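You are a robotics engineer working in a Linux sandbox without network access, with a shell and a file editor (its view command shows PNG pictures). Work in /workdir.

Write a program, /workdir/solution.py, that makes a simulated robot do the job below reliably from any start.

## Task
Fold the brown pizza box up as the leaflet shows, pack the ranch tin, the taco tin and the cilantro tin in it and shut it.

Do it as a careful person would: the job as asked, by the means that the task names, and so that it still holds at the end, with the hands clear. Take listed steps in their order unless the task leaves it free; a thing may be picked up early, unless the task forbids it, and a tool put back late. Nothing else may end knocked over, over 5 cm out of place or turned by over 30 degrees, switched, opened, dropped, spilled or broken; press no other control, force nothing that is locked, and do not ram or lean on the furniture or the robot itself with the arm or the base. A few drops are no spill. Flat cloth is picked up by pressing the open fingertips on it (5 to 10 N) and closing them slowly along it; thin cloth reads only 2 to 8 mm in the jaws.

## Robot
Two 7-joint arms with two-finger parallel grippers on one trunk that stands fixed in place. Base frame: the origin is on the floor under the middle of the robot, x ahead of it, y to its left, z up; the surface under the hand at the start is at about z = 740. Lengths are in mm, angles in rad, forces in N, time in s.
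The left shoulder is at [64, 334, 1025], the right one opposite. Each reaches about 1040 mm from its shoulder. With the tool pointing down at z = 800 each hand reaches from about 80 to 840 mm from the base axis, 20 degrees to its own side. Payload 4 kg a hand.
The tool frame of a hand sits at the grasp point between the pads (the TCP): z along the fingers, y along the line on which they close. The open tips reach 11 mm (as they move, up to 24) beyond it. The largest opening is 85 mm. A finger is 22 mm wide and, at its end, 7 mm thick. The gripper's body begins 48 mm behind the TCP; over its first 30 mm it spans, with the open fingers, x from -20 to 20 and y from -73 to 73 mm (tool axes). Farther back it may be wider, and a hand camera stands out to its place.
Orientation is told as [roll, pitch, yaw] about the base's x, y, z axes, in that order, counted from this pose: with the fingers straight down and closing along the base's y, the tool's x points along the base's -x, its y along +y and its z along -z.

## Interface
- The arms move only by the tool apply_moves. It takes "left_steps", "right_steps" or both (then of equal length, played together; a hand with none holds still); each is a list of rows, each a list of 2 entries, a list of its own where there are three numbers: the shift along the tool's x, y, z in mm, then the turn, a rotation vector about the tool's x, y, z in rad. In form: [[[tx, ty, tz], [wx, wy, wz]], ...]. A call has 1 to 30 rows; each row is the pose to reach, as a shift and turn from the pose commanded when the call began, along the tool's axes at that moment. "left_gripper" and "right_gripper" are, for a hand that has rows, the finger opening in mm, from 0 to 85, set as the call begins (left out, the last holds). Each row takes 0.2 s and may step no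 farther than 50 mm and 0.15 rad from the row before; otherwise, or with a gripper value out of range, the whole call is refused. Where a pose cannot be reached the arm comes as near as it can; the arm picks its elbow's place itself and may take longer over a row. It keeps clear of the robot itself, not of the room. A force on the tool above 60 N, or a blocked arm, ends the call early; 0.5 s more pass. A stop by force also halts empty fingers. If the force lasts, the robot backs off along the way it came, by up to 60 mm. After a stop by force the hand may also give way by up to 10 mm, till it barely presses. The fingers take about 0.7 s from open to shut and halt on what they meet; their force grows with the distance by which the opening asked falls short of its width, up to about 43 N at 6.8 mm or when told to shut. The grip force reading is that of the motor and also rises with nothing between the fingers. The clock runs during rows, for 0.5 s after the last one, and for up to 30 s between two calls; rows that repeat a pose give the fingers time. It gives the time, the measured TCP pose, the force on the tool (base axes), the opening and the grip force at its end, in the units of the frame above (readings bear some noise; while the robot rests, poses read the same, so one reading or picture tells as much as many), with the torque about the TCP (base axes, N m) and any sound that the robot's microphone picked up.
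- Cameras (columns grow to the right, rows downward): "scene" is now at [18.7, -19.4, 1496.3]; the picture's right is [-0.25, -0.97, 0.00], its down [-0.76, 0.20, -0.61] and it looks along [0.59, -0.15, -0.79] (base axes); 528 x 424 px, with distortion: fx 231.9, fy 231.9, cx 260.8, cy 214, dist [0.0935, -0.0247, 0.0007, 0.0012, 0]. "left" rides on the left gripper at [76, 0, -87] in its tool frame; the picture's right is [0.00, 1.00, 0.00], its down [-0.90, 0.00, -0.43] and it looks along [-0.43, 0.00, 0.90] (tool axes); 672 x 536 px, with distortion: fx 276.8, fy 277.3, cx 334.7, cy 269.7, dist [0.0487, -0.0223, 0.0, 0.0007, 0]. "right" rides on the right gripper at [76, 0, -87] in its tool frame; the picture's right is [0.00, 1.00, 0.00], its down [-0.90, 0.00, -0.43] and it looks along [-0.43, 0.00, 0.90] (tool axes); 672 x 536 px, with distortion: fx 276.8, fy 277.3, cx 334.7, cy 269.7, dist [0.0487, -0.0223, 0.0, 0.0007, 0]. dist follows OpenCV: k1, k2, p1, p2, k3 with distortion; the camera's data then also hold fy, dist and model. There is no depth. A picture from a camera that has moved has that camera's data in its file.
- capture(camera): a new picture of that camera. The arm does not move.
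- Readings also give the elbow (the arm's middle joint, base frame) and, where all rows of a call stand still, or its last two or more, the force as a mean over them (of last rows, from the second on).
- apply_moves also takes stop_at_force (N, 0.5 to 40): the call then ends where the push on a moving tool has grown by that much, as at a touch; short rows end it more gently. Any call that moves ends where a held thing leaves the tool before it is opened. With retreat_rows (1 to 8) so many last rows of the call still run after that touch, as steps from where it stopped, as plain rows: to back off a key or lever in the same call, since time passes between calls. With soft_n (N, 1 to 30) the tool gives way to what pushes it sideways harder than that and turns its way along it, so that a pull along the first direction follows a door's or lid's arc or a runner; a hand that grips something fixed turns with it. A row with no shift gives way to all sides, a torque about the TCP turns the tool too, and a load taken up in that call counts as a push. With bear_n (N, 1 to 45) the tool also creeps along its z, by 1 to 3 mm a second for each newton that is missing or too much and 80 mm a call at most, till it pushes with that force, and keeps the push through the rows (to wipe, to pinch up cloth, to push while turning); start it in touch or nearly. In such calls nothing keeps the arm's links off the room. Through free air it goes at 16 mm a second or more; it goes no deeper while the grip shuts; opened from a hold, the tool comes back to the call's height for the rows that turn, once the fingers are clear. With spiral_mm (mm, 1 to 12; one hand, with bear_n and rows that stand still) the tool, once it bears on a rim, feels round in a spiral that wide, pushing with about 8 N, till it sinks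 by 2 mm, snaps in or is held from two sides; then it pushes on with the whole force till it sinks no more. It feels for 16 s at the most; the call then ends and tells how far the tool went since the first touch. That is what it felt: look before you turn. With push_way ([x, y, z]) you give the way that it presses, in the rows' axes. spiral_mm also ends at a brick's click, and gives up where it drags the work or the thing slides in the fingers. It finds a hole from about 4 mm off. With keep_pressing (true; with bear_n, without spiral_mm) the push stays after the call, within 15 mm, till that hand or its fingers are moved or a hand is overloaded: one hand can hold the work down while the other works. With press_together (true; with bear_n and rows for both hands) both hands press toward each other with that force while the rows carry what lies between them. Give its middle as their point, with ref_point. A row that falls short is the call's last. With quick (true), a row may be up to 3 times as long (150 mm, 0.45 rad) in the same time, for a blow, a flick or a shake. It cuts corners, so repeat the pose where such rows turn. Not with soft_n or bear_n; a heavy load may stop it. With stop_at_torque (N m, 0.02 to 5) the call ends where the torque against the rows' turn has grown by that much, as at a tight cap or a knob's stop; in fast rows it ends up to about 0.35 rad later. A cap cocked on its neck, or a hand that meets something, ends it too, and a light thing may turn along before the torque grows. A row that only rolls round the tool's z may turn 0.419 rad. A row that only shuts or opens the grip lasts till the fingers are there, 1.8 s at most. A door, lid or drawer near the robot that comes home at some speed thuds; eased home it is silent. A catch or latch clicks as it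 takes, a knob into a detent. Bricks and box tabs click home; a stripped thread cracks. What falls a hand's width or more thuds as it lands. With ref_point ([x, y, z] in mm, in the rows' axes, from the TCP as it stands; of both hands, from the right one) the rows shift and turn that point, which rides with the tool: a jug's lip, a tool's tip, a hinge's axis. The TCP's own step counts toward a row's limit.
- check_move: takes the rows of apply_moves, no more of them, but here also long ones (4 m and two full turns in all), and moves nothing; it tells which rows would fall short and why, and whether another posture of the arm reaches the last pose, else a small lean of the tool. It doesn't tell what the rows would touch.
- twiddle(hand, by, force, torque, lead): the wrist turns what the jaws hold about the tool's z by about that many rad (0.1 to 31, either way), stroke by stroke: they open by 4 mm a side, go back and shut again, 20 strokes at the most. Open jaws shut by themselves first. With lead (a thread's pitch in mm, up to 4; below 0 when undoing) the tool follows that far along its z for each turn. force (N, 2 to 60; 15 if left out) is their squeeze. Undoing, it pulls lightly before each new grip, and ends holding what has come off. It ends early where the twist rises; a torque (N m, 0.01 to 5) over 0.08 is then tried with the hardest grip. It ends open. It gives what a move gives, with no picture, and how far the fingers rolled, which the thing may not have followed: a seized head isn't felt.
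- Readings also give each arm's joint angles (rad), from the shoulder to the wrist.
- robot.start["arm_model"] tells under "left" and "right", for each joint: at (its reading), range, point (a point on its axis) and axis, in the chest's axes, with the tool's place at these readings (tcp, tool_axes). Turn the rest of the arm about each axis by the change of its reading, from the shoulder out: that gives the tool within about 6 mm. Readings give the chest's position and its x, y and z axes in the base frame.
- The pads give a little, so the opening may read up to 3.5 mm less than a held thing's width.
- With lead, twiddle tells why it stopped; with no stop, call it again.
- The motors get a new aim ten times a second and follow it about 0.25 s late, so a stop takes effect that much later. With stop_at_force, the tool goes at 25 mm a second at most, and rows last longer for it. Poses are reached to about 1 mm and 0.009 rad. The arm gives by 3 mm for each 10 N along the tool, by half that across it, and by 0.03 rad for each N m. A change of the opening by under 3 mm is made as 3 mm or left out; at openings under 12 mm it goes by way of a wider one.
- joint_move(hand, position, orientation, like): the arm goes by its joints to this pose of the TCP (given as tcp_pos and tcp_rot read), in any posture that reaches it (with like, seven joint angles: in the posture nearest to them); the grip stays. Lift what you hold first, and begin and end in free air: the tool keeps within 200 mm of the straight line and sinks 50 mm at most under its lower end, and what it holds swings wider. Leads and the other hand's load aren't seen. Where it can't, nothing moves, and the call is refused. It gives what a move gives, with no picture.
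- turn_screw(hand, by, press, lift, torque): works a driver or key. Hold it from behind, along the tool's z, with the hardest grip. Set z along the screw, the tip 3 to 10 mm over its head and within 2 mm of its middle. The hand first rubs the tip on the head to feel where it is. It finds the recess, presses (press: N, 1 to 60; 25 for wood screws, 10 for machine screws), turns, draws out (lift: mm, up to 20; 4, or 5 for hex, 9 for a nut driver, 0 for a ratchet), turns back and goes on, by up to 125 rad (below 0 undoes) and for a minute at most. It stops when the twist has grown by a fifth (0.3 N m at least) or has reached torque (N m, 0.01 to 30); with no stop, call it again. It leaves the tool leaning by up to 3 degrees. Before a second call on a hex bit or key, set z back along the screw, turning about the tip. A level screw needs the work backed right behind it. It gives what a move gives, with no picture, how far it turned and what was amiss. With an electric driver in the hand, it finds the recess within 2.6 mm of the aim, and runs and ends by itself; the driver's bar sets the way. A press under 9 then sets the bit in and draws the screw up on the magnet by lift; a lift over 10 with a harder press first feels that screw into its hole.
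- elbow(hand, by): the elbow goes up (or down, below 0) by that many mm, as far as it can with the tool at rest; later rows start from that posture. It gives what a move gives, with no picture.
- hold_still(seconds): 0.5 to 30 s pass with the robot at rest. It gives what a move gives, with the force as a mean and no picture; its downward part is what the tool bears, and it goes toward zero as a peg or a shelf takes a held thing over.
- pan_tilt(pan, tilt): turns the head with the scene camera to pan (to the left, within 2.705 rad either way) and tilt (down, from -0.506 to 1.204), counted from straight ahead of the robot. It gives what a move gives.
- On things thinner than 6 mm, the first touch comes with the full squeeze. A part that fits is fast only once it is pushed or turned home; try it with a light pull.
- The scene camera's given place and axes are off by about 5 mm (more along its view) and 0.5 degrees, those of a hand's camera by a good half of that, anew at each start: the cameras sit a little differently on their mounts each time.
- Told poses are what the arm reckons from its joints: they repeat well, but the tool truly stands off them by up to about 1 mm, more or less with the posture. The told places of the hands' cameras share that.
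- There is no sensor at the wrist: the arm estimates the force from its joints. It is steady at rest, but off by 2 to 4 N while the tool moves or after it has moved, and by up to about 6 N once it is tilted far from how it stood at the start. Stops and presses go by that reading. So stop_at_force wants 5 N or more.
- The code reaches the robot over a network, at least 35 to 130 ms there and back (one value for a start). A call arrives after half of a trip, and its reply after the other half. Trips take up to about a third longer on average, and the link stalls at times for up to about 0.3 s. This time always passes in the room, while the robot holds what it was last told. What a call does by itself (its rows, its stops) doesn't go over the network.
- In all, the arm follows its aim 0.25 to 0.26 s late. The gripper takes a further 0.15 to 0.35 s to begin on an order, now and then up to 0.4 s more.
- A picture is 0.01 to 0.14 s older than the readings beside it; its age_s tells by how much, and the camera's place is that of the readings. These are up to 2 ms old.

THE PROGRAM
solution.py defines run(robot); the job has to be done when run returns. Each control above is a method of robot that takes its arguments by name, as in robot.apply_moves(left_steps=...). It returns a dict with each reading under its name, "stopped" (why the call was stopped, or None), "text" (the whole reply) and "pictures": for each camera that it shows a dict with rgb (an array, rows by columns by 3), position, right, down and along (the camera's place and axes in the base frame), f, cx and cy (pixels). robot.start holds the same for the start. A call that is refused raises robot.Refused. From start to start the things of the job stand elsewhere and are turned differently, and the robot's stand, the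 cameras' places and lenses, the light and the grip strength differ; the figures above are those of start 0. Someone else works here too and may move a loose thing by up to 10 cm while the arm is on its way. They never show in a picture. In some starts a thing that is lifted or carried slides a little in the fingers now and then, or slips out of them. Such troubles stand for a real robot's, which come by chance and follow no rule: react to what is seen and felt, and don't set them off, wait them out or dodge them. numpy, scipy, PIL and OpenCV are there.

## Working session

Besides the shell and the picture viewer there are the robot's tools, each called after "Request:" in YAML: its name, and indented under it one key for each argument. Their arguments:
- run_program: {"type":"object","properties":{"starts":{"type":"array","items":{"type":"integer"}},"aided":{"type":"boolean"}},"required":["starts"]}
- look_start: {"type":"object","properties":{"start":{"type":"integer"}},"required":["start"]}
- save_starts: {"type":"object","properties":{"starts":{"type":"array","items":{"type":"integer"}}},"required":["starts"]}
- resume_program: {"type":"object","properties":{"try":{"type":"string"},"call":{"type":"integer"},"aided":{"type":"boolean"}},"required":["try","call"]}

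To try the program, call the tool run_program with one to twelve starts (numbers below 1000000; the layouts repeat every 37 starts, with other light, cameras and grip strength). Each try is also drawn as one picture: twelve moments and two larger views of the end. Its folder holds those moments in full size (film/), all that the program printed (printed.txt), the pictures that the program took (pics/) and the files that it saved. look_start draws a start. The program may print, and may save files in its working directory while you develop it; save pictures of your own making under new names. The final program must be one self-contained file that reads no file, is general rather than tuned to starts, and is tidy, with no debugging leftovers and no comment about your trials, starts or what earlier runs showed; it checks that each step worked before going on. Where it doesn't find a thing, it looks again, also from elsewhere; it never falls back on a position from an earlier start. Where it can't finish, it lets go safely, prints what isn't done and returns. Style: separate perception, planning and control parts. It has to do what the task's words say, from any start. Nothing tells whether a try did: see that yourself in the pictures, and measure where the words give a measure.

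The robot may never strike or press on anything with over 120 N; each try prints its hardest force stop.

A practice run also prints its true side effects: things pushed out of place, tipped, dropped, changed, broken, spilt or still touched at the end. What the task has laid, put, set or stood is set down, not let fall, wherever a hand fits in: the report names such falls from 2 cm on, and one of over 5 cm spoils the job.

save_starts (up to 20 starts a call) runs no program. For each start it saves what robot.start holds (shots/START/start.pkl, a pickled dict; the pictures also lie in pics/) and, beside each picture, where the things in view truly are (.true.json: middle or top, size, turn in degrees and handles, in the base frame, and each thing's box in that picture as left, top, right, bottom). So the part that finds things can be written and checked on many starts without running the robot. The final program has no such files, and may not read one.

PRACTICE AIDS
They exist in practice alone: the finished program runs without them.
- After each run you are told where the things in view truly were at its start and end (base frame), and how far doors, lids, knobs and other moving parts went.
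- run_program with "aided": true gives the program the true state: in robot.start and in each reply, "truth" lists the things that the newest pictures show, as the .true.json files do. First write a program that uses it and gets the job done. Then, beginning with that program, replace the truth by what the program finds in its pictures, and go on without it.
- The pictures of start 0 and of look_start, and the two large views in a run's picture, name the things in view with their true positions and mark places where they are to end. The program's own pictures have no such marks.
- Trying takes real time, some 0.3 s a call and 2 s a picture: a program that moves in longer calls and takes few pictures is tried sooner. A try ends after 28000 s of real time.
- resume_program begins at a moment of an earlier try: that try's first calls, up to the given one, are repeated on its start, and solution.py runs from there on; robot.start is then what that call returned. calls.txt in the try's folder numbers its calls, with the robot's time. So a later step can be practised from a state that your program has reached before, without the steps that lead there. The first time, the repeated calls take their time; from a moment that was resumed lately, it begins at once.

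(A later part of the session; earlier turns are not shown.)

Request:
run_program:
  starts: [113,224,335,446,557,668,779,890,1001,1112,1223,1334]

```text
start 113: the program ran to its end; ended at 595 s after 303 calls; force stops 0; side effects: none; picture: runs/085_start113/film.png
truly, at the start (base frame, mm): brown pizza box middle [632.0, 14.0, 741.0], turned 2.0 degrees; ranch tin middle [707.0, -299.0, 758.0], turned 78.0 degrees; brown pizza box inside top [632.0, 16.0, 743.0], turned 2.0 degrees; taco tin middle [616.0, -304.0, 758.0], turned 85.0 degrees; cilantro tin middle [528.0, -278.0, 758.0], turned 92.0 degrees; brown pizza box left side middle [516.0, 9.0, 741.0], turned to 0.0 degrees (shut 90.0, open 0.0); brown pizza box left back ear middle [511.0, 120.0, 741.0], turned to 0.0 degrees (shut 90.0, open 0.0); brown pizza box left front ear middle [521.0, -103.0, 741.0], turned to -0.0 degrees (shut 90.0, open 0.0); seasoning board middle [617.0, -296.0, 744.0], turned 83.0 degrees; brown pizza box left lid wing middle [517.0, 230.0, 741.0], turned to 0.0 degrees (shut 90.0, open 0.0); brown pizza box back wall middle [627.0, 125.0, 741.0], turned to -0.0 degrees (shut 90.0, open 0.0); brown pizza box front wall middle [637.0, -97.0, 741.0], turned to -0.0 degrees (shut 90.0, open 0.0); brown pizza box wall top middle [638.0, -125.0, 741.0], turned to -0.0 degrees (shut 90.0, open 0.0); brown pizza box lid middle [623.0, 231.0, 741.0], turned to 0.0 degrees (shut 90.0, open 0.0); brown pizza box inner wall middle [639.0, -152.0, 741.0], turned to 0.0 degrees (shut 90.0, open 0.0)
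truly, at the end (base frame, mm): brown pizza box middle [492.0, -62.0, 741.0], turned -1.0 degrees; brown pizza box wall top middle [490.0, -145.0, 791.0], turned to 89.8 degrees (shut 90.0, open 0.0); brown pizza box front wall middle [490.0, -149.0, 766.0], turned to 89.4 degrees (shut 90.0, open 0.0); brown pizza box inner wall middle [490.0, -142.0, 766.0], turned to 89.3 degrees (shut 90.0, open 0.0); brown pizza box lid flap middle [490.0, -137.0, 764.0], turned to 85.6 degrees (shut 90.0, open 0.0); brown pizza box left front ear middle [428.0, -144.0, 766.0], turned to 89.6 degrees (shut 90.0, open 0.0); brown pizza box lid middle [492.0, -55.0, 787.0], turned to 94.2 degrees (shut 90.0, open 0.0); brown pizza box left lid wing middle [407.0, -56.0, 768.0], turned to 96.7 degrees (shut 90.0, open 0.0); brown pizza box right lid wing middle [577.0, -60.0, 768.0], turned to 96.7 degrees (shut 90.0, open 0.0); brown pizza box left side middle [400.0, -60.0, 766.0], turned to 90.1 degrees (shut 90.0, open 0.0); brown pizza box right side middle [583.0, -64.0, 766.0], turned to 91.3 degrees (shut 90.0, open 0.0); brown pizza box back wall middle [494.0, 25.0, 766.0], turned to 88.1 degrees (shut 90.0, open 0.0); brown pizza box right back ear middle [557.0, 17.0, 765.0], turned to 95.1 degrees (shut 90.0, open 0.0); brown pizza box left back ear middle [429.0, 21.0, 766.0], turned to 94.1 degrees (shut 90.0, open 0.0); seasoning board middle [617.0, -296.0, 744.0], turned 83.0 degrees
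truly, parts that move: brown pizza box left side turns from 90 (shut) to 0 (open) degrees: 0 at the start, -0.2 to 155 on the way, 90.1 at the end; brown pizza box left back ear turns from 90 (shut) to 0 (open) degrees: 0 at the start, -59.1 to 170.3 on the way, 94.1 at the end; brown pizza box left front ear turns from 90 (shut) to 0 (open) degrees: -0 at the start, -59.1 to 169.8 on the way, 89.6 at the end; brown pizza box left lid wing turns from 90 (shut) to 0 (open) degrees: 0 at the start, -0.2 to 166.4 on the way, 96.7 at the end; brown pizza box back wall turns from 90 (shut) to 0 (open) degrees: -0 at the start, -0.2 to 90.7 on the way, 88.1 at the end; brown pizza box front wall turns from 90 (shut) to 0 (open) degrees: -0 at the start, -0 to 90.7 on the way, 89.4 at the end; brown pizza box wall top turns from 90 (shut) to 0 (open) degrees: -0 at the start, -0 to 98.5 on the way, 89.8 at the end; brown pizza box lid turns from 90 (shut) to 0 (open) degrees: 0 at the start, -1.3 to 94.2 on the way, 94.2 at the end
The box is folded, packed and shut.

start 224: the program ran to its end; ended at 580 s after 299 calls; force stops 0; side effects: none; picture: runs/085_start224/film.png
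truly, at the start (base frame, mm): brown pizza box middle [632.0, 14.0, 741.0], turned 2.0 degrees; ranch tin middle [707.0, -299.0, 758.0], turned 78.0 degrees; brown pizza box inside top [632.0, 16.0, 743.0], turned 2.0 degrees; taco tin middle [616.0, -304.0, 758.0], turned 85.0 degrees; cilantro tin middle [528.0, -278.0, 758.0], turned 92.0 degrees; brown pizza box left side middle [516.0, 9.0, 741.0], turned to 0.0 degrees (shut 90.0, open 0.0); brown pizza box left back ear middle [511.0, 120.0, 741.0], turned to 0.0 degrees (shut 90.0, open 0.0); brown pizza box back wall middle [627.0, 125.0, 741.0], turned to -0.0 degrees (shut 90.0, open 0.0); seasoning board middle [617.0, -296.0, 744.0], turned 83.0 degrees; brown pizza box left front ear middle [521.0, -103.0, 741.0], turned to -0.0 degrees (shut 90.0, open 0.0); brown pizza box left lid wing middle [517.0, 230.0, 741.0], turned to 0.0 degrees (shut 90.0, open 0.0); brown pizza box front wall middle [637.0, -97.0, 741.0], turned to -0.0 degrees (shut 90.0, open 0.0); brown pizza box lid middle [623.0, 231.0, 741.0], turned to 0.0 degrees (shut 90.0, open 0.0); brown pizza box wall top middle [638.0, -125.0, 741.0], turned to -0.0 degrees (shut 90.0, open 0.0); brown pizza box right side middle [748.0, 19.0, 741.0], turned to 0.0 degrees (shut 90.0, open 0.0); brown pizza box right back ear middle [743.0, 129.0, 741.0], turned to 0.0 degrees (shut 90.0, open 0.0)
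truly, at the end (base frame, mm): brown pizza box middle [494.0, -66.0, 741.0], turned -1.0 degrees; brown pizza box wall top middle [493.0, -150.0, 791.0], turned to 89.2 degrees (shut 90.0, open 0.0); brown pizza box front wall middle [493.0, -153.0, 766.0], turned to 89.4 degrees (shut 90.0, open 0.0); brown pizza box inner wall middle [493.0, -146.0, 766.0], turned to 89.9 degrees (shut 90.0, open 0.0); brown pizza box lid flap middle [493.0, -142.0, 765.0], turned to 86.1 degrees (shut 90.0, open 0.0); brown pizza box lid middle [494.0, -60.0, 788.0], turned to 93.7 degrees (shut 90.0, open 0.0); brown pizza box left lid wing middle [409.0, -61.0, 769.0], turned to 95.6 degrees (shut 90.0, open 0.0); brown pizza box right lid wing middle [579.0, -63.0, 769.0], turned to 97.2 degrees (shut 90.0, open 0.0); brown pizza box left side middle [403.0, -65.0, 766.0], turned to 90.5 degrees (shut 90.0, open 0.0); brown pizza box right side middle [585.0, -67.0, 766.0], turned to 91.3 degrees (shut 90.0, open 0.0); brown pizza box back wall middle [495.0, 21.0, 766.0], turned to 88.0 degrees (shut 90.0, open 0.0); brown pizza box right back ear middle [559.0, 14.0, 765.0], turned to 95.1 degrees (shut 90.0, open 0.0); brown pizza box left back ear middle [431.0, 16.0, 766.0], turned to 94.4 degrees (shut 90.0, open 0.0); seasoning board middle [617.0, -296.0, 744.0], turned 83.0 degrees
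truly, parts that move: brown pizza box left side turns from 90 (shut) to 0 (open) degrees: 0 at the start, 0 to 155.5 on the way, 90.5 at the end; brown pizza box left back ear turns from 90 (shut) to 0 (open) degrees: 0 at the start, -61.6 to 171.8 on the way, 94.4 at the end; brown pizza box back wall turns from 90 (shut) to 0 (open) degrees: -0 at the start, -0.2 to 90.7 on the way, 88 at the end; brown pizza box left front ear turns from 90 (shut) to 0 (open) degrees: -0 at the start, -61.6 to 172 on the way, 89.6 at the end; brown pizza box left lid wing turns from 90 (shut) to 0 (open) degrees: 0 at the start, -0.1 to 164.8 on the way, 95.6 at the end; brown pizza box front wall turns from 90 (shut) to 0 (open) degrees: -0 at the start, -0 to 90.7 on the way, 89.4 at the end; brown pizza box lid turns from 90 (shut) to 0 (open) degrees: 0 at the start, -1.3 to 93.7 on the way, 93.7 at the end; brown pizza box wall top turns from 90 (shut) to 0 (open) degrees: -0 at the start, -0 to 98.4 on the way, 89.2 at the end
The box is folded, packed and shut.

start 335: the program ran to its end; ended at 580 s after 302 calls; force stops 0; side effects: none; picture: runs/085_start335/film.png
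truly, at the start (base frame, mm): brown pizza box middle [632.0, 14.0, 741.0], turned 2.0 degrees; ranch tin middle [707.0, -299.0, 758.0], turned 78.0 degrees; brown pizza box inside top [632.0, 16.0, 743.0], turned 2.0 degrees; taco tin middle [616.0, -304.0, 758.0], turned 85.0 degrees; cilantro tin middle [528.0, -278.0, 758.0], turned 92.0 degrees; brown pizza box left back ear middle [511.0, 120.0, 741.0], turned to 0.0 degrees (shut 90.0, open 0.0); brown pizza box left lid wing middle [517.0, 230.0, 741.0], turned to 0.0 degrees (shut 90.0, open 0.0); brown pizza box back wall middle [627.0, 125.0, 741.0], turned to -0.0 degrees (shut 90.0, open 0.0); brown pizza box left side middle [516.0, 9.0, 741.0], turned to 0.0 degrees (shut 90.0, open 0.0); brown pizza box lid middle [623.0, 231.0, 741.0], turned to 0.0 degrees (shut 90.0, open 0.0); brown pizza box right back ear middle [743.0, 129.0, 741.0], turned to 0.0 degrees (shut 90.0, open 0.0); brown pizza box lid flap middle [618.0, 332.0, 741.0], turned to 0.0 degrees (shut 90.0, open 0.0); brown pizza box right lid wing middle [728.0, 239.0, 741.0], turned to 0.0 degrees (shut 90.0, open 0.0); seasoning board middle [617.0, -296.0, 744.0], turned 83.0 degrees; brown pizza box left front ear middle [521.0, -103.0, 741.0], turned to -0.0 degrees (shut 90.0, open 0.0); brown pizza box right side middle [748.0, 19.0, 741.0], turned to 0.0 degrees (shut 90.0, open 0.0)
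truly, at the end (base frame, mm): brown pizza box middle [493.0, -64.0, 741.0], turned 0.0 degrees; brown pizza box wall top middle [492.0, -148.0, 791.0], turned to 89.0 degrees (shut 90.0, open 0.0); brown pizza box front wall middle [492.0, -151.0, 766.0], turned to 89.4 degrees (shut 90.0, open 0.0); brown pizza box inner wall middle [492.0, -144.0, 767.0], turned to 90.1 degrees (shut 90.0, open 0.0); brown pizza box lid flap middle [492.0, -140.0, 765.0], turned to 86.2 degrees (shut 90.0, open 0.0); brown pizza box lid middle [493.0, -58.0, 788.0], turned to 93.6 degrees (shut 90.0, open 0.0); brown pizza box left lid wing middle [408.0, -60.0, 769.0], turned to 95.6 degrees (shut 90.0, open 0.0); brown pizza box left side middle [401.0, -64.0, 766.0], turned to 89.6 degrees (shut 90.0, open 0.0); brown pizza box right lid wing middle [578.0, -61.0, 769.0], turned to 95.1 degrees (shut 90.0, open 0.0); brown pizza box back wall middle [493.0, 23.0, 766.0], turned to 88.1 degrees (shut 90.0, open 0.0); brown pizza box right side middle [584.0, -65.0, 766.0], turned to 90.4 degrees (shut 90.0, open 0.0); brown pizza box left back ear middle [429.0, 17.0, 766.0], turned to 94.1 degrees (shut 90.0, open 0.0); brown pizza box right back ear middle [557.0, 16.0, 766.0], turned to 94.7 degrees (shut 90.0, open 0.0); seasoning board middle [617.0, -296.0, 744.0], turned 83.0 degrees
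truly, parts that move: brown pizza box left back ear turns from 90 (shut) to 0 (open) degrees: 0 at the start, -56.1 to 171.6 on the way, 94.1 at the end; brown pizza box left lid wing turns from 90 (shut) to 0 (open) degrees: 0 at the start, -0.5 to 164.7 on the way, 95.6 at the end; brown pizza box back wall turns from 90 (shut) to 0 (open) degrees: -0 at the start, -0.2 to 90.7 on the way, 88.1 at the end; brown pizza box left side turns from 90 (shut) to 0 (open) degrees: 0 at the start, 0 to 154.1 on the way, 89.6 at the end; brown pizza box lid turns from 90 (shut) to 0 (open) degrees: 0 at the start, -1.2 to 93.6 on the way, 93.6 at the end; brown pizza box right back ear turns from 90 (shut) to 0 (open) degrees: 0 at the start, -63.1 to 172 on the way, 94.7 at the end; brown pizza box lid flap turns from 90 (shut) to 0 (open) degrees: 0 at the start, 0 to 112.2 on the way, 86.2 at the end; brown pizza box right lid wing turns from 90 (shut) to 0 (open) degrees: 0 at the start, 0 to 164.1 on the way, 95.1 at the end
The box is folded, packed and shut.

start 446: the program ran to its end; ended at 608 s after 320 calls; force stops 0; side effects: none; picture: runs/085_start446/film.png
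truly, at the start (base frame, mm): brown pizza box middle [632.0, 14.0, 741.0], turned 2.0 degrees; ranch tin middle [707.0, -299.0, 758.0], turned 78.0 degrees; brown pizza box inside top [632.0, 16.0, 743.0], turned 2.0 degrees; taco tin middle [616.0, -304.0, 758.0], turned 85.0 degrees; cilantro tin middle [528.0, -278.0, 758.0], turned 92.0 degrees; brown pizza box left back ear middle [511.0, 120.0, 741.0], turned to 0.0 degrees (shut 90.0, open 0.0); brown pizza box left side middle [516.0, 9.0, 741.0], turned to 0.0 degrees (shut 90.0, open 0.0); brown pizza box back wall middle [627.0, 125.0, 741.0], turned to -0.0 degrees (shut 90.0, open 0.0); brown pizza box left lid wing middle [517.0, 230.0, 741.0], turned to 0.0 degrees (shut 90.0, open 0.0); brown pizza box lid middle [623.0, 231.0, 741.0], turned to 0.0 degrees (shut 90.0, open 0.0); brown pizza box left front ear middle [521.0, -103.0, 741.0], turned to -0.0 degrees (shut 90.0, open 0.0); brown pizza box front wall middle [637.0, -97.0, 741.0], turned to -0.0 degrees (shut 90.0, open 0.0); brown pizza box right back ear middle [743.0, 130.0, 741.0], turned to 0.0 degrees (shut 90.0, open 0.0); brown pizza box right side middle [748.0, 19.0, 741.0], turned to 0.0 degrees (shut 90.0, open 0.0); brown pizza box wall top middle [638.0, -125.0, 741.0], turned to -0.0 degrees (shut 90.0, open 0.0); brown pizza box right lid wing middle [728.0, 239.0, 741.0], turned to 0.0 degrees (shut 90.0, open 0.0)
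truly, at the end (base frame, mm): brown pizza box middle [494.0, -60.0, 741.0], turned -1.0 degrees; brown pizza box wall top middle [492.0, -144.0, 791.0], turned to 89.5 degrees (shut 90.0, open 0.0); brown pizza box front wall middle [492.0, -147.0, 766.0], turned to 89.4 degrees (shut 90.0, open 0.0); brown pizza box inner wall middle [492.0, -140.0, 766.0], turned to 89.7 degrees (shut 90.0, open 0.0); brown pizza box lid flap middle [492.0, -136.0, 766.0], turned to 86.4 degrees (shut 90.0, open 0.0); brown pizza box lid middle [494.0, -53.0, 788.0], turned to 93.4 degrees (shut 90.0, open 0.0); brown pizza box right lid wing middle [579.0, -58.0, 770.0], turned to 97.0 degrees (shut 90.0, open 0.0); brown pizza box left lid wing middle [409.0, -54.0, 769.0], turned to 94.4 degrees (shut 90.0, open 0.0); brown pizza box left side middle [403.0, -58.0, 766.0], turned to 89.9 degrees (shut 90.0, open 0.0); brown pizza box right side middle [585.0, -62.0, 766.0], turned to 91.2 degrees (shut 90.0, open 0.0); brown pizza box back wall middle [497.0, 27.0, 766.0], turned to 88.0 degrees (shut 90.0, open 0.0); brown pizza box left back ear middle [432.0, 23.0, 766.0], turned to 93.6 degrees (shut 90.0, open 0.0); brown pizza box right back ear middle [560.0, 19.0, 765.0], turned to 94.8 degrees (shut 90.0, open 0.0); seasoning board middle [617.0, -296.0, 744.0], turned 83.0 degrees
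truly, parts that move: brown pizza box left back ear turns from 90 (shut) to 0 (open) degrees: 0 at the start, -57.7 to 171.2 on the way, 93.6 at the end; brown pizza box left side turns from 90 (shut) to 0 (open) degrees: 0 at the start, 0 to 154.4 on the way, 89.9 at the end; brown pizza box back wall turns from 90 (shut) to 0 (open) degrees: -0 at the start, -0.2 to 90.7 on the way, 88 at the end; brown pizza box left lid wing turns from 90 (shut) to 0 (open) degrees: 0 at the start, -0.4 to 162.9 on the way, 94.4 at the end; brown pizza box lid turns from 90 (shut) to 0 (open) degrees: 0 at the start, -1.2 to 93.4 on the way, 93.4 at the end; brown pizza box left front ear turns from 90 (shut) to 0 (open) degrees: -0 at the start, -57.7 to 171.8 on the way, 89.6 at the end; brown pizza box front wall turns from 90 (shut) to 0 (open) degrees: -0 at the start, -0 to 90.8 on the way, 89.4 at the end; brown pizza box right back ear turns from 90 (shut) to 0 (open) degrees: 0 at the start, -68.2 to 172 on the way, 94.8 at the end
Trouble with packing the ranch tin: the ranch tin is not safe in the fingers.
The box is folded, packed and shut.

start 557: the program ran to its end; ended at 612 s after 306 calls; force stops 0; side effects: none; picture: runs/085_start557/film.png
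truly, at the start (base frame, mm): brown pizza box middle [632.0, 14.0, 741.0], turned 2.0 degrees; ranch tin middle [707.0, -299.0, 758.0], turned 78.0 degrees; brown pizza box inside top [632.0, 16.0, 743.0], turned 2.0 degrees; taco tin middle [616.0, -304.0, 758.0], turned 85.0 degrees; cilantro tin middle [528.0, -278.0, 758.0], turned 92.0 degrees; seasoning board middle [617.0, -296.0, 744.0], turned 83.0 degrees; brown pizza box left side middle [516.0, 9.0, 741.0], turned to 0.0 degrees (shut 90.0, open 0.0); brown pizza box left back ear middle [511.0, 120.0, 741.0], turned to 0.0 degrees (shut 90.0, open 0.0); brown pizza box left front ear middle [521.0, -103.0, 741.0], turned to -0.0 degrees (shut 90.0, open 0.0); brown pizza box inner wall middle [639.0, -153.0, 741.0], turned to 0.0 degrees (shut 90.0, open 0.0); brown pizza box wall top middle [638.0, -125.0, 741.0], turned to -0.0 degrees (shut 90.0, open 0.0); brown pizza box front wall middle [637.0, -97.0, 741.0], turned to -0.0 degrees (shut 90.0, open 0.0); brown pizza box left lid wing middle [517.0, 230.0, 741.0], turned to 0.0 degrees (shut 90.0, open 0.0); brown pizza box back wall middle [627.0, 125.0, 741.0], turned to -0.0 degrees (shut 90.0, open 0.0); brown pizza box lid middle [623.0, 231.0, 741.0], turned to 0.0 degrees (shut 90.0, open 0.0); brown pizza box right front ear middle [753.0, -94.0, 741.0], turned to -0.0 degrees (shut 90.0, open 0.0)
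truly, at the end (base frame, mm): brown pizza box middle [491.0, -60.0, 741.0], turned 0.0 degrees; brown pizza box wall top middle [490.0, -143.0, 791.0], turned to 89.3 degrees (shut 90.0, open 0.0); brown pizza box front wall middle [490.0, -147.0, 766.0], turned to 89.4 degrees (shut 90.0, open 0.0); brown pizza box inner wall middle [490.0, -139.0, 766.0], turned to 89.8 degrees (shut 90.0, open 0.0); brown pizza box lid flap middle [490.0, -135.0, 764.0], turned to 85.7 degrees (shut 90.0, open 0.0); brown pizza box lid middle [491.0, -53.0, 787.0], turned to 94.1 degrees (shut 90.0, open 0.0); brown pizza box left lid wing middle [406.0, -55.0, 768.0], turned to 96.7 degrees (shut 90.0, open 0.0); brown pizza box right lid wing middle [576.0, -56.0, 768.0], turned to 94.4 degrees (shut 90.0, open 0.0); brown pizza box right side middle [582.0, -60.0, 766.0], turned to 91.3 degrees (shut 90.0, open 0.0); brown pizza box left side middle [399.0, -59.0, 766.0], turned to 90.2 degrees (shut 90.0, open 0.0); brown pizza box back wall middle [491.0, 28.0, 766.0], turned to 88.2 degrees (shut 90.0, open 0.0); brown pizza box left back ear middle [427.0, 22.0, 766.0], turned to 94.9 degrees (shut 90.0, open 0.0); brown pizza box right back ear middle [555.0, 20.0, 765.0], turned to 95.9 degrees (shut 90.0, open 0.0); seasoning board middle [617.0, -296.0, 744.0], turned 83.0 degrees
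truly, parts that move: brown pizza box left side turns from 90 (shut) to 0 (open) degrees: 0 at the start, 0 to 155.3 on the way, 90.2 at the end; brown pizza box left back ear turns from 90 (shut) to 0 (open) degrees: 0 at the start, -61 to 171.8 on the way, 94.9 at the end; brown pizza box left front ear turns from 90 (shut) to 0 (open) degrees: -0 at the start, -61 to 171.9 on the way, 89.6 at the end; brown pizza box inner wall turns from 90 (shut) to 0 (open) degrees: 0 at the start, -1.4 to 108.9 on the way, 89.8 at the end; brown pizza box wall top turns from 90 (shut) to 0 (open) degrees: -0 at the start, -0 to 98.4 on the way, 89.3 at the end; brown pizza box front wall turns from 90 (shut) to 0 (open) degrees: -0 at the start, -0 to 90.7 on the way, 89.4 at the end; brown pizza box left lid wing turns from 90 (shut) to 0 (open) degrees: 0 at the start, -0.5 to 166.5 on the way, 96.7 at the end; brown pizza box back wall turns from 90 (shut) to 0 (open) degrees: -0 at the start, -0.2 to 90.7 on the way, 88.2 at the end
The box is folded, packed and shut.

start 668: the program ran to its end; ended at 607 s after 299 calls; force stops 0; side effects: none; picture: runs/085_start668/film.png
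truly, at the start (base frame, mm): brown pizza box middle [632.0, 14.0, 741.0], turned 2.0 degrees; ranch tin middle [707.0, -299.0, 758.0], turned 78.0 degrees; brown pizza box inside top [632.0, 16.0, 743.0], turned 2.0 degrees; taco tin middle [616.0, -304.0, 758.0], turned 85.0 degrees; cilantro tin middle [528.0, -278.0, 758.0], turned 92.0 degrees; brown pizza box left back ear middle [511.0, 120.0, 741.0], turned to 0.0 degrees (shut 90.0, open 0.0); brown pizza box left side middle [516.0, 9.0, 741.0], turned to 0.0 degrees (shut 90.0, open 0.0); brown pizza box left lid wing middle [517.0, 230.0, 741.0], turned to 0.0 degrees (shut 90.0, open 0.0); brown pizza box back wall middle [627.0, 125.0, 741.0], turned to -0.0 degrees (shut 90.0, open 0.0); brown pizza box left front ear middle [521.0, -103.0, 741.0], turned to -0.0 degrees (shut 90.0, open 0.0); seasoning board middle [617.0, -296.0, 744.0], turned 83.0 degrees; brown pizza box lid middle [623.0, 231.0, 741.0], turned to 0.0 degrees (shut 90.0, open 0.0); brown pizza box front wall middle [637.0, -97.0, 741.0], turned to -0.0 degrees (shut 90.0, open 0.0); brown pizza box wall top middle [638.0, -125.0, 741.0], turned to -0.0 degrees (shut 90.0, open 0.0); brown pizza box lid flap middle [618.0, 332.0, 741.0], turned to 0.0 degrees (shut 90.0, open 0.0); brown pizza box right back ear middle [743.0, 130.0, 741.0], turned to 0.0 degrees (shut 90.0, open 0.0)
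truly, at the end (base frame, mm): brown pizza box middle [491.0, -68.0, 741.0], turned 0.0 degrees; brown pizza box wall top middle [491.0, -151.0, 791.0], turned to 89.6 degrees (shut 90.0, open 0.0); brown pizza box front wall middle [491.0, -155.0, 766.0], turned to 89.4 degrees (shut 90.0, open 0.0); brown pizza box inner wall middle [491.0, -148.0, 766.0], turned to 89.6 degrees (shut 90.0, open 0.0); brown pizza box lid flap middle [491.0, -143.0, 764.0], turned to 85.9 degrees (shut 90.0, open 0.0); brown pizza box lid middle [491.0, -62.0, 787.0], turned to 93.9 degrees (shut 90.0, open 0.0); brown pizza box left lid wing middle [406.0, -64.0, 768.0], turned to 95.7 degrees (shut 90.0, open 0.0); brown pizza box right lid wing middle [576.0, -64.0, 768.0], turned to 96.3 degrees (shut 90.0, open 0.0); brown pizza box left side middle [400.0, -68.0, 766.0], turned to 89.8 degrees (shut 90.0, open 0.0); brown pizza box right side middle [582.0, -68.0, 766.0], turned to 91.3 degrees (shut 90.0, open 0.0); brown pizza box back wall middle [492.0, 19.0, 766.0], turned to 88.3 degrees (shut 90.0, open 0.0); brown pizza box left back ear middle [427.0, 13.0, 766.0], turned to 95.5 degrees (shut 90.0, open 0.0); brown pizza box right back ear middle [555.0, 12.0, 765.0], turned to 96.6 degrees (shut 90.0, open 0.0); seasoning board middle [617.0, -296.0, 744.0], turned 83.0 degrees
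truly, parts that move: brown pizza box left back ear turns from 90 (shut) to 0 (open) degrees: 0 at the start, -57.5 to 171.8 on the way, 95.5 at the end; brown pizza box left side turns from 90 (shut) to 0 (open) degrees: 0 at the start, 0 to 154.2 on the way, 89.8 at the end; brown pizza box left lid wing turns from 90 (shut) to 0 (open) degrees: 0 at the start, -0.7 to 164.7 on the way, 95.7 at the end; brown pizza box back wall turns from 90 (shut) to 0 (open) degrees: -0 at the start, -0.1 to 90.7 on the way, 88.3 at the end; brown pizza box left front ear turns from 90 (shut) to 0 (open) degrees: -0 at the start, -57.5 to 171.6 on the way, 89.6 at the end; brown pizza box lid turns from 90 (shut) to 0 (open) degrees: 0 at the start, -1.3 to 93.9 on the way, 93.9 at the end; brown pizza box front wall turns from 90 (shut) to 0 (open) degrees: -0 at the start, -0 to 90.7 on the way, 89.4 at the end; brown pizza box wall top turns from 90 (shut) to 0 (open) degrees: -0 at the start, -0 to 98.5 on the way, 89.6 at the end
The box is folded, packed and shut.

start 779: the program ran to its end; ended at 597 s after 303 calls; force stops 0; side effects: none; picture: runs/085_start779/film.png
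truly, at the start (base frame, mm): brown pizza box middle [632.0, 14.0, 741.0], turned 2.0 degrees; ranch tin middle [707.0, -299.0, 758.0], turned 78.0 degrees; brown pizza box inside top [632.0, 16.0, 743.0], turned 2.0 degrees; taco tin middle [616.0, -304.0, 758.0], turned 85.0 degrees; cilantro tin middle [528.0, -278.0, 758.0], turned 92.0 degrees; brown pizza box left back ear middle [511.0, 120.0, 741.0], turned to 0.0 degrees (shut 90.0, open 0.0); brown pizza box left lid wing middle [517.0, 230.0, 741.0], turned to 0.0 degrees (shut 90.0, open 0.0); brown pizza box left side middle [516.0, 9.0, 741.0], turned to 0.0 degrees (shut 90.0, open 0.0); brown pizza box back wall middle [627.0, 125.0, 741.0], turned to -0.0 degrees (shut 90.0, open 0.0); seasoning board middle [617.0, -296.0, 744.0], turned 83.0 degrees; brown pizza box lid middle [623.0, 231.0, 741.0], turned to 0.0 degrees (shut 90.0, open 0.0); brown pizza box left front ear middle [521.0, -103.0, 741.0], turned to -0.0 degrees (shut 90.0, open 0.0); brown pizza box lid flap middle [618.0, 332.0, 741.0], turned to 0.0 degrees (shut 90.0, open 0.0); brown pizza box inner wall middle [639.0, -152.0, 741.0], turned to 0.0 degrees (shut 90.0, open 0.0); brown pizza box front wall middle [637.0, -97.0, 741.0], turned to -0.0 degrees (shut 90.0, open 0.0); brown pizza box wall top middle [638.0, -125.0, 741.0], turned to -0.0 degrees (shut 90.0, open 0.0)
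truly, at the end (base frame, mm): brown pizza box middle [493.0, -65.0, 741.0], turned 0.0 degrees; brown pizza box wall top middle [493.0, -148.0, 791.0], turned to 90.1 degrees (shut 90.0, open 0.0); brown pizza box front wall middle [493.0, -152.0, 766.0], turned to 89.4 degrees (shut 90.0, open 0.0); brown pizza box inner wall middle [493.0, -145.0, 766.0], turned to 89.1 degrees (shut 90.0, open 0.0); brown pizza box lid flap middle [493.0, -140.0, 764.0], turned to 85.8 degrees (shut 90.0, open 0.0); brown pizza box lid middle [493.0, -58.0, 787.0], turned to 94.0 degrees (shut 90.0, open 0.0); brown pizza box right lid wing middle [578.0, -60.0, 768.0], turned to 96.5 degrees (shut 90.0, open 0.0); brown pizza box left lid wing middle [408.0, -61.0, 768.0], turned to 95.7 degrees (shut 90.0, open 0.0); brown pizza box right side middle [584.0, -64.0, 766.0], turned to 91.3 degrees (shut 90.0, open 0.0); brown pizza box left side middle [401.0, -65.0, 766.0], turned to 89.8 degrees (shut 90.0, open 0.0); brown pizza box back wall middle [493.0, 23.0, 766.0], turned to 88.2 degrees (shut 90.0, open 0.0); brown pizza box left back ear middle [428.0, 16.0, 766.0], turned to 94.9 degrees (shut 90.0, open 0.0); brown pizza box right back ear middle [556.0, 16.0, 765.0], turned to 96.4 degrees (shut 90.0, open 0.0); seasoning board middle [617.0, -296.0, 744.0], turned 83.0 degrees
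truly, parts that move: brown pizza box left back ear turns from 90 (shut) to 0 (open) degrees: 0 at the start, -56.7 to 171.8 on the way, 94.9 at the end; brown pizza box left lid wing turns from 90 (shut) to 0 (open) degrees: 0 at the start, 0 to 164.9 on the way, 95.7 at the end; brown pizza box left side turns from 90 (shut) to 0 (open) degrees: 0 at the start, 0 to 154.3 on the way, 89.8 at the end; brown pizza box back wall turns from 90 (shut) to 0 (open) degrees: -0 at the start, -0.2 to 90.7 on the way, 88.2 at the end; brown pizza box lid turns from 90 (shut) to 0 (open) degrees: 0 at the start, -1.3 to 94 on the way, 94 at the end; brown pizza box left front ear turns from 90 (shut) to 0 (open) degrees: -0 at the start, -56.8 to 168.8 on the way, 89.6 at the end; brown pizza box lid flap turns from 90 (shut) to 0 (open) degrees: 0 at the start, 0 to 112.6 on the way, 85.8 at the end; brown pizza box inner wall turns from 90 (shut) to 0 (open) degrees: 0 at the start, -1 to 108.2 on the way, 89.1 at the end
The box is folded, packed and shut.

start 890: the program ran to its end; ended at 588 s after 304 calls; force stops 0; side effects: none; picture: runs/085_start890/film.png
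truly, at the start (base frame, mm): brown pizza box middle [632.0, 14.0, 741.0], turned 2.0 degrees; ranch tin middle [707.0, -299.0, 758.0], turned 78.0 degrees; brown pizza box inside top [632.0, 16.0, 743.0], turned 2.0 degrees; taco tin middle [616.0, -304.0, 758.0], turned 85.0 degrees; cilantro tin middle [528.0, -278.0, 758.0], turned 92.0 degrees; seasoning board middle [617.0, -296.0, 744.0], turned 83.0 degrees; brown pizza box left back ear middle [511.0, 120.0, 741.0], turned to 0.0 degrees (shut 90.0, open 0.0); brown pizza box left side middle [516.0, 9.0, 741.0], turned to 0.0 degrees (shut 90.0, open 0.0); brown pizza box left lid wing middle [517.0, 230.0, 741.0], turned to 0.0 degrees (shut 90.0, open 0.0); brown pizza box inner wall middle [639.0, -153.0, 741.0], turned to 0.0 degrees (shut 90.0, open 0.0); brown pizza box back wall middle [627.0, 125.0, 741.0], turned to -0.0 degrees (shut 90.0, open 0.0); brown pizza box left front ear middle [521.0, -103.0, 741.0], turned to -0.0 degrees (shut 90.0, open 0.0); brown pizza box wall top middle [638.0, -125.0, 741.0], turned to -0.0 degrees (shut 90.0, open 0.0); brown pizza box lid middle [623.0, 231.0, 741.0], turned to 0.0 degrees (shut 90.0, open 0.0); brown pizza box front wall middle [637.0, -97.0, 741.0], turned to -0.0 degrees (shut 90.0, open 0.0); brown pizza box right back ear middle [743.0, 129.0, 741.0], turned to 0.0 degrees (shut 90.0, open 0.0)
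truly, at the end (base frame, mm): brown pizza box middle [491.0, -60.0, 741.0], turned 1.0 degrees; brown pizza box wall top middle [492.0, -144.0, 791.0], turned to 89.0 degrees (shut 90.0, open 0.0); brown pizza box front wall middle [492.0, -147.0, 766.0], turned to 89.4 degrees (shut 90.0, open 0.0); brown pizza box inner wall middle [492.0, -140.0, 767.0], turned to 90.2 degrees (shut 90.0, open 0.0); brown pizza box lid flap middle [491.0, -136.0, 764.0], turned to 85.7 degrees (shut 90.0, open 0.0); brown pizza box lid middle [491.0, -54.0, 787.0], turned to 94.2 degrees (shut 90.0, open 0.0); brown pizza box right lid wing middle [576.0, -55.0, 768.0], turned to 96.4 degrees (shut 90.0, open 0.0); brown pizza box left lid wing middle [406.0, -57.0, 768.0], turned to 95.9 degrees (shut 90.0, open 0.0); brown pizza box back wall middle [490.0, 27.0, 766.0], turned to 88.1 degrees (shut 90.0, open 0.0); brown pizza box right side middle [582.0, -59.0, 766.0], turned to 90.9 degrees (shut 90.0, open 0.0); brown pizza box left side middle [399.0, -61.0, 766.0], turned to 90.0 degrees (shut 90.0, open 0.0); brown pizza box left back ear middle [426.0, 20.0, 766.0], turned to 94.4 degrees (shut 90.0, open 0.0); brown pizza box right back ear middle [554.0, 21.0, 766.0], turned to 95.2 degrees (shut 90.0, open 0.0); seasoning board middle [617.0, -296.0, 744.0], turned 83.0 degrees
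truly, parts that move: brown pizza box left back ear turns from 90 (shut) to 0 (open) degrees: 0 at the start, -58.8 to 171.8 on the way, 94.4 at the end; brown pizza box left side turns from 90 (shut) to 0 (open) degrees: 0 at the start, 0 to 154.6 on the way, 90 at the end; brown pizza box left lid wing turns from 90 (shut) to 0 (open) degrees: 0 at the start, 0 to 165.3 on the way, 95.9 at the end; brown pizza box inner wall turns from 90 (shut) to 0 (open) degrees: 0 at the start, 0 to 108.8 on the way, 90.2 at the end; brown pizza box back wall turns from 90 (shut) to 0 (open) degrees: -0 at the start, -0.2 to 90.7 on the way, 88.1 at the end; brown pizza box left front ear turns from 90 (shut) to 0 (open) degrees: -0 at the start, -58.9 to 170.3 on the way, 89.6 at the end; brown pizza box wall top turns from 90 (shut) to 0 (open) degrees: -0 at the start, -0 to 98.7 on the way, 89 at the end; brown pizza box lid turns from 90 (shut) to 0 (open) degrees: 0 at the start, -1.3 to 94.2 on the way, 94.2 at the end
The box is folded, packed and shut.

start 1001: the program ran to its end; ended at 606 s after 304 calls; force stops 0; side effects: none; picture: runs/085_start1001/film.png
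truly, at the start (base frame, mm): brown pizza box middle [632.0, 14.0, 741.0], turned 2.0 degrees; ranch tin middle [707.0, -299.0, 758.0], turned 78.0 degrees; brown pizza box inside top [632.0, 16.0, 743.0], turned 2.0 degrees; taco tin middle [616.0, -304.0, 758.0], turned 85.0 degrees; cilantro tin middle [528.0, -278.0, 758.0], turned 92.0 degrees; brown pizza box left back ear middle [511.0, 120.0, 741.0], turned to 0.0 degrees (shut 90.0, open 0.0); brown pizza box left side middle [516.0, 9.0, 741.0], turned to 0.0 degrees (shut 90.0, open 0.0); brown pizza box back wall middle [627.0, 125.0, 741.0], turned to -0.0 degrees (shut 90.0, open 0.0); seasoning board middle [617.0, -296.0, 744.0], turned 83.0 degrees; brown pizza box left lid wing middle [517.0, 230.0, 741.0], turned to 0.0 degrees (shut 90.0, open 0.0); brown pizza box lid middle [623.0, 231.0, 741.0], turned to 0.0 degrees (shut 90.0, open 0.0); brown pizza box left front ear middle [521.0, -103.0, 741.0], turned to -0.0 degrees (shut 90.0, open 0.0); brown pizza box right back ear middle [743.0, 130.0, 741.0], turned to 0.0 degrees (shut 90.0, open 0.0); brown pizza box inner wall middle [639.0, -152.0, 741.0], turned to 0.0 degrees (shut 90.0, open 0.0); brown pizza box front wall middle [637.0, -97.0, 741.0], turned to -0.0 degrees (shut 90.0, open 0.0); brown pizza box right side middle [748.0, 19.0, 741.0], turned to 0.0 degrees (shut 90.0, open 0.0)
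truly, at the end (base frame, mm): brown pizza box middle [491.0, -67.0, 741.0], turned -1.0 degrees; brown pizza box wall top middle [490.0, -150.0, 791.0], turned to 89.0 degrees (shut 90.0, open 0.0); brown pizza box front wall middle [490.0, -153.0, 766.0], turned to 89.4 degrees (shut 90.0, open 0.0); brown pizza box inner wall middle [490.0, -146.0, 767.0], turned to 90.2 degrees (shut 90.0, open 0.0); brown pizza box lid flap middle [490.0, -142.0, 764.0], turned to 85.7 degrees (shut 90.0, open 0.0); brown pizza box lid middle [492.0, -60.0, 787.0], turned to 94.1 degrees (shut 90.0, open 0.0); brown pizza box right lid wing middle [576.0, -64.0, 768.0], turned to 96.1 degrees (shut 90.0, open 0.0); brown pizza box left lid wing middle [406.0, -61.0, 768.0], turned to 95.7 degrees (shut 90.0, open 0.0); brown pizza box right side middle [582.0, -68.0, 766.0], turned to 91.3 degrees (shut 90.0, open 0.0); brown pizza box back wall middle [493.0, 21.0, 766.0], turned to 88.1 degrees (shut 90.0, open 0.0); brown pizza box left side middle [400.0, -65.0, 766.0], turned to 90.5 degrees (shut 90.0, open 0.0); brown pizza box left back ear middle [429.0, 15.0, 766.0], turned to 95.0 degrees (shut 90.0, open 0.0); brown pizza box right back ear middle [556.0, 13.0, 765.0], turned to 95.8 degrees (shut 90.0, open 0.0); seasoning board middle [617.0, -296.0, 744.0], turned 83.0 degrees
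truly, parts that move: brown pizza box left back ear turns from 90 (shut) to 0 (open) degrees: 0 at the start, -62.7 to 171.3 on the way, 95 at the end; brown pizza box left side turns from 90 (shut) to 0 (open) degrees: 0 at the start, -0.5 to 156.3 on the way, 90.5 at the end; brown pizza box back wall turns from 90 (shut) to 0 (open) degrees: -0 at the start, -0.2 to 90.7 on the way, 88.1 at the end; brown pizza box left lid wing turns from 90 (shut) to 0 (open) degrees: 0 at the start, -0.3 to 164.8 on the way, 95.7 at the end; brown pizza box lid turns from 90 (shut) to 0 (open) degrees: 0 at the start, -1.2 to 94.1 on the way, 94.1 at the end; brown pizza box left front ear turns from 90 (shut) to 0 (open) degrees: -0 at the start, -62.7 to 170.8 on the way, 89.6 at the end; brown pizza box right back ear turns from 90 (shut) to 0 (open) degrees: 0 at the start, -67.7 to 172 on the way, 95.8 at the end; brown pizza box inner wall turns from 90 (shut) to 0 (open) degrees: 0 at the start, -1.1 to 109.2 on the way, 90.2 at the end
The box is folded, packed and shut.

start 1112: the program ran to its end; ended at 586 s after 301 calls; force stops 0; side effects: none; picture: runs/085_start1112/film.png
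truly, at the start (base frame, mm): brown pizza box middle [632.0, 14.0, 741.0], turned 2.0 degrees; ranch tin middle [707.0, -299.0, 758.0], turned 78.0 degrees; brown pizza box inside top [632.0, 16.0, 743.0], turned 2.0 degrees; taco tin middle [616.0, -304.0, 758.0], turned 85.0 degrees; cilantro tin middle [528.0, -278.0, 758.0], turned 92.0 degrees; brown pizza box left back ear middle [511.0, 120.0, 741.0], turned to 0.0 degrees (shut 90.0, open 0.0); brown pizza box left lid wing middle [517.0, 230.0, 741.0], turned to 0.0 degrees (shut 90.0, open 0.0); brown pizza box back wall middle [627.0, 125.0, 741.0], turned to -0.0 degrees (shut 90.0, open 0.0); brown pizza box lid middle [623.0, 231.0, 741.0], turned to 0.0 degrees (shut 90.0, open 0.0); brown pizza box left side middle [516.0, 9.0, 741.0], turned to 0.0 degrees (shut 90.0, open 0.0); seasoning board middle [617.0, -296.0, 744.0], turned 83.0 degrees; brown pizza box lid flap middle [618.0, 332.0, 741.0], turned to 0.0 degrees (shut 90.0, open 0.0); brown pizza box right back ear middle [743.0, 129.0, 741.0], turned to 0.0 degrees (shut 90.0, open 0.0); brown pizza box right lid wing middle [728.0, 239.0, 741.0], turned to 0.0 degrees (shut 90.0, open 0.0); brown pizza box left front ear middle [521.0, -103.0, 741.0], turned to -0.0 degrees (shut 90.0, open 0.0); brown pizza box right side middle [748.0, 19.0, 741.0], turned to 0.0 degrees (shut 90.0, open 0.0)
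truly, at the end (base frame, mm): brown pizza box middle [495.0, -67.0, 741.0], turned -1.0 degrees; brown pizza box wall top middle [493.0, -151.0, 791.0], turned to 88.9 degrees (shut 90.0, open 0.0); brown pizza box front wall middle [493.0, -154.0, 766.0], turned to 89.4 degrees (shut 90.0, open 0.0); brown pizza box inner wall middle [493.0, -147.0, 767.0], turned to 90.3 degrees (shut 90.0, open 0.0); brown pizza box lid flap middle [493.0, -143.0, 765.0], turned to 86.0 degrees (shut 90.0, open 0.0); brown pizza box lid middle [495.0, -61.0, 788.0], turned to 93.8 degrees (shut 90.0, open 0.0); brown pizza box left lid wing middle [410.0, -61.0, 769.0], turned to 95.3 degrees (shut 90.0, open 0.0); brown pizza box right lid wing middle [580.0, -65.0, 769.0], turned to 95.7 degrees (shut 90.0, open 0.0); brown pizza box left side middle [403.0, -65.0, 766.0], turned to 89.5 degrees (shut 90.0, open 0.0); brown pizza box back wall middle [497.0, 20.0, 766.0], turned to 88.0 degrees (shut 90.0, open 0.0); brown pizza box right side middle [586.0, -69.0, 766.0], turned to 91.0 degrees (shut 90.0, open 0.0); brown pizza box left back ear middle [433.0, 16.0, 766.0], turned to 92.4 degrees (shut 90.0, open 0.0); brown pizza box right back ear middle [560.0, 12.0, 765.0], turned to 94.4 degrees (shut 90.0, open 0.0); seasoning board middle [617.0, -296.0, 744.0], turned 83.0 degrees
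truly, parts that move: brown pizza box left back ear turns from 90 (shut) to 0 (open) degrees: 0 at the start, -56.3 to 171.5 on the way, 92.4 at the end; brown pizza box left lid wing turns from 90 (shut) to 0 (open) degrees: 0 at the start, 0 to 164.4 on the way, 95.3 at the end; brown pizza box back wall turns from 90 (shut) to 0 (open) degrees: -0 at the start, -0.2 to 90.7 on the way, 88 at the end; brown pizza box lid turns from 90 (shut) to 0 (open) degrees: 0 at the start, -1.2 to 93.8 on the way, 93.8 at the end; brown pizza box left side turns from 90 (shut) to 0 (open) degrees: 0 at the start, 0 to 154 on the way, 89.5 at the end; brown pizza box lid flap turns from 90 (shut) to 0 (open) degrees: 0 at the start, 0 to 111.1 on the way, 86 at the end; brown pizza box right back ear turns from 90 (shut) to 0 (open) degrees: 0 at the start, -67.7 to 172 on the way, 94.4 at the end; brown pizza box right lid wing turns from 90 (shut) to 0 (open) degrees: 0 at the start, 0 to 165.1 on the way, 95.7 at the end
The box is folded, packed and shut.

start 1223: the program ran to its end; ended at 603 s after 303 calls; force stops 0; side effects: none; picture: runs/085_start1223/film.png
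truly, at the start (base frame, mm): brown pizza box middle [632.0, 14.0, 741.0], turned 2.0 degrees; ranch tin middle [707.0, -299.0, 758.0], turned 78.0 degrees; brown pizza box inside top [632.0, 16.0, 743.0], turned 2.0 degrees; taco tin middle [616.0, -304.0, 758.0], turned 85.0 degrees; cilantro tin middle [528.0, -278.0, 758.0], turned 92.0 degrees; seasoning board middle [617.0, -296.0, 744.0], turned 83.0 degrees; brown pizza box inner wall middle [639.0, -153.0, 741.0], turned to 0.0 degrees (shut 90.0, open 0.0); brown pizza box left front ear middle [521.0, -103.0, 741.0], turned to -0.0 degrees (shut 90.0, open 0.0); brown pizza box wall top middle [638.0, -125.0, 741.0], turned to -0.0 degrees (shut 90.0, open 0.0); brown pizza box left back ear middle [511.0, 120.0, 741.0], turned to 0.0 degrees (shut 90.0, open 0.0); brown pizza box front wall middle [637.0, -97.0, 741.0], turned to -0.0 degrees (shut 90.0, open 0.0); brown pizza box left side middle [516.0, 9.0, 741.0], turned to 0.0 degrees (shut 90.0, open 0.0); brown pizza box left lid wing middle [517.0, 230.0, 741.0], turned to 0.0 degrees (shut 90.0, open 0.0); brown pizza box back wall middle [627.0, 125.0, 741.0], turned to -0.0 degrees (shut 90.0, open 0.0); brown pizza box right front ear middle [753.0, -94.0, 741.0], turned to -0.0 degrees (shut 90.0, open 0.0); brown pizza box lid middle [623.0, 231.0, 741.0], turned to 0.0 degrees (shut 90.0, open 0.0)
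truly, at the end (base frame, mm): brown pizza box middle [492.0, -66.0, 741.0], turned 0.0 degrees; brown pizza box wall top middle [491.0, -149.0, 791.0], turned to 88.9 degrees (shut 90.0, open 0.0); brown pizza box front wall middle [491.0, -152.0, 766.0], turned to 89.4 degrees (shut 90.0, open 0.0); brown pizza box inner wall middle [491.0, -145.0, 767.0], turned to 90.2 degrees (shut 90.0, open 0.0); brown pizza box lid flap middle [491.0, -141.0, 766.0], turned to 86.2 degrees (shut 90.0, open 0.0); brown pizza box lid middle [492.0, -59.0, 788.0], turned to 93.6 degrees (shut 90.0, open 0.0); brown pizza box right lid wing middle [577.0, -62.0, 769.0], turned to 94.6 degrees (shut 90.0, open 0.0); brown pizza box left lid wing middle [407.0, -61.0, 769.0], turned to 96.1 degrees (shut 90.0, open 0.0); brown pizza box right side middle [583.0, -66.0, 766.0], turned to 91.4 degrees (shut 90.0, open 0.0); brown pizza box left side middle [400.0, -65.0, 766.0], turned to 89.7 degrees (shut 90.0, open 0.0); brown pizza box back wall middle [492.0, 22.0, 766.0], turned to 88.1 degrees (shut 90.0, open 0.0); brown pizza box left back ear middle [428.0, 16.0, 766.0], turned to 94.0 degrees (shut 90.0, open 0.0); brown pizza box right back ear middle [556.0, 15.0, 765.0], turned to 95.4 degrees (shut 90.0, open 0.0); seasoning board middle [617.0, -296.0, 744.0], turned 83.0 degrees
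truly, parts that move: brown pizza box inner wall turns from 90 (shut) to 0 (open) degrees: 0 at the start, -1.6 to 109.5 on the way, 90.2 at the end; brown pizza box left front ear turns from 90 (shut) to 0 (open) degrees: -0 at the start, -56.1 to 169.9 on the way, 89.6 at the end; brown pizza box wall top turns from 90 (shut) to 0 (open) degrees: -0 at the start, -0 to 98.5 on the way, 88.9 at the end; brown pizza box left back ear turns from 90 (shut) to 0 (open) degrees: 0 at the start, -56 to 172 on the way, 94 at the end; brown pizza box front wall turns from 90 (shut) to 0 (open) degrees: -0 at the start, -0 to 90.7 on the way, 89.4 at the end; brown pizza box left side turns from 90 (shut) to 0 (open) degrees: 0 at the start, -0.1 to 153.9 on the way, 89.7 at the end; brown pizza box left lid wing turns from 90 (shut) to 0 (open) degrees: 0 at the start, -0.3 to 165.5 on the way, 96.1 at the end; brown pizza box back wall turns from 90 (shut) to 0 (open) degrees: -0 at the start, -0.4 to 90.7 on the way, 88.1 at the end
The box is folded, packed and shut.

start 1334: the program ran to its end; ended at 581 s after 304 calls; force stops 0; side effects: none; picture: runs/085_start1334/film.png
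truly, at the start (base frame, mm): brown pizza box middle [632.0, 14.0, 741.0], turned 2.0 degrees; ranch tin middle [707.0, -299.0, 758.0], turned 78.0 degrees; brown pizza box inside top [632.0, 16.0, 743.0], turned 2.0 degrees; taco tin middle [616.0, -304.0, 758.0], turned 85.0 degrees; cilantro tin middle [528.0, -278.0, 758.0], turned 92.0 degrees; brown pizza box left back ear middle [511.0, 120.0, 741.0], turned to 0.0 degrees (shut 90.0, open 0.0); brown pizza box back wall middle [627.0, 125.0, 741.0], turned to -0.0 degrees (shut 90.0, open 0.0); brown pizza box left lid wing middle [517.0, 230.0, 741.0], turned to 0.0 degrees (shut 90.0, open 0.0); brown pizza box left side middle [516.0, 9.0, 741.0], turned to 0.0 degrees (shut 90.0, open 0.0); brown pizza box lid middle [623.0, 231.0, 741.0], turned to 0.0 degrees (shut 90.0, open 0.0); seasoning board middle [617.0, -296.0, 744.0], turned 83.0 degrees; brown pizza box right back ear middle [743.0, 129.0, 741.0], turned to 0.0 degrees (shut 90.0, open 0.0); brown pizza box left front ear middle [521.0, -103.0, 741.0], turned to -0.0 degrees (shut 90.0, open 0.0); brown pizza box lid flap middle [618.0, 332.0, 741.0], turned to 0.0 degrees (shut 90.0, open 0.0); brown pizza box right lid wing middle [728.0, 239.0, 741.0], turned to 0.0 degrees (shut 90.0, open 0.0); brown pizza box right side middle [748.0, 19.0, 741.0], turned to 0.0 degrees (shut 90.0, open 0.0)
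truly, at the end (base frame, mm): brown pizza box middle [491.0, -73.0, 741.0], turned 0.0 degrees; brown pizza box wall top middle [491.0, -156.0, 791.0], turned to 89.6 degrees (shut 90.0, open 0.0); brown pizza box front wall middle [491.0, -159.0, 766.0], turned to 89.4 degrees (shut 90.0, open 0.0); brown pizza box inner wall middle [491.0, -152.0, 766.0], turned to 89.6 degrees (shut 90.0, open 0.0); brown pizza box lid flap middle [491.0, -148.0, 764.0], turned to 85.6 degrees (shut 90.0, open 0.0); brown pizza box left front ear middle [428.0, -156.0, 766.0], turned to 89.6 degrees (shut 90.0, open 0.0); brown pizza box lid middle [491.0, -66.0, 787.0], turned to 94.2 degrees (shut 90.0, open 0.0); brown pizza box left lid wing middle [406.0, -68.0, 768.0], turned to 95.4 degrees (shut 90.0, open 0.0); brown pizza box right lid wing middle [576.0, -69.0, 768.0], turned to 96.4 degrees (shut 90.0, open 0.0); brown pizza box back wall middle [491.0, 15.0, 766.0], turned to 88.1 degrees (shut 90.0, open 0.0); brown pizza box left side middle [399.0, -72.0, 766.0], turned to 89.9 degrees (shut 90.0, open 0.0); brown pizza box right side middle [582.0, -73.0, 766.0], turned to 91.3 degrees (shut 90.0, open 0.0); brown pizza box left back ear middle [427.0, 9.0, 766.0], turned to 93.9 degrees (shut 90.0, open 0.0); brown pizza box right back ear middle [555.0, 8.0, 765.0], turned to 95.2 degrees (shut 90.0, open 0.0); seasoning board middle [617.0, -296.0, 744.0], turned 83.0 degrees
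truly, parts that move: brown pizza box left back ear turns from 90 (shut) to 0 (open) degrees: 0 at the start, -59.1 to 171.7 on the way, 93.9 at the end; brown pizza box back wall turns from 90 (shut) to 0 (open) degrees: -0 at the start, -0.2 to 90.7 on the way, 88.1 at the end; brown pizza box left lid wing turns from 90 (shut) to 0 (open) degrees: 0 at the start, -0.5 to 164.5 on the way, 95.4 at the end; brown pizza box left side turns from 90 (shut) to 0 (open) degrees: 0 at the start, 0 to 155 on the way, 89.9 at the end; brown pizza box lid turns from 90 (shut) to 0 (open) degrees: 0 at the start, -1.1 to 94.2 on the way, 94.2 at the end; brown pizza box right back ear turns from 90 (shut) to 0 (open) degrees: 0 at the start, -68.1 to 172 on the way, 95.2 at the end; brown pizza box left front ear turns from 90 (shut) to 0 (open) degrees: -0 at the start, -59.2 to 171.6 on the way, 89.6 at the end; brown pizza box lid flap turns from 90 (shut) to 0 (open) degrees: 0 at the start, 0 to 111.3 on the way, 85.6 at the end
The box is folded, packed and shut.
```

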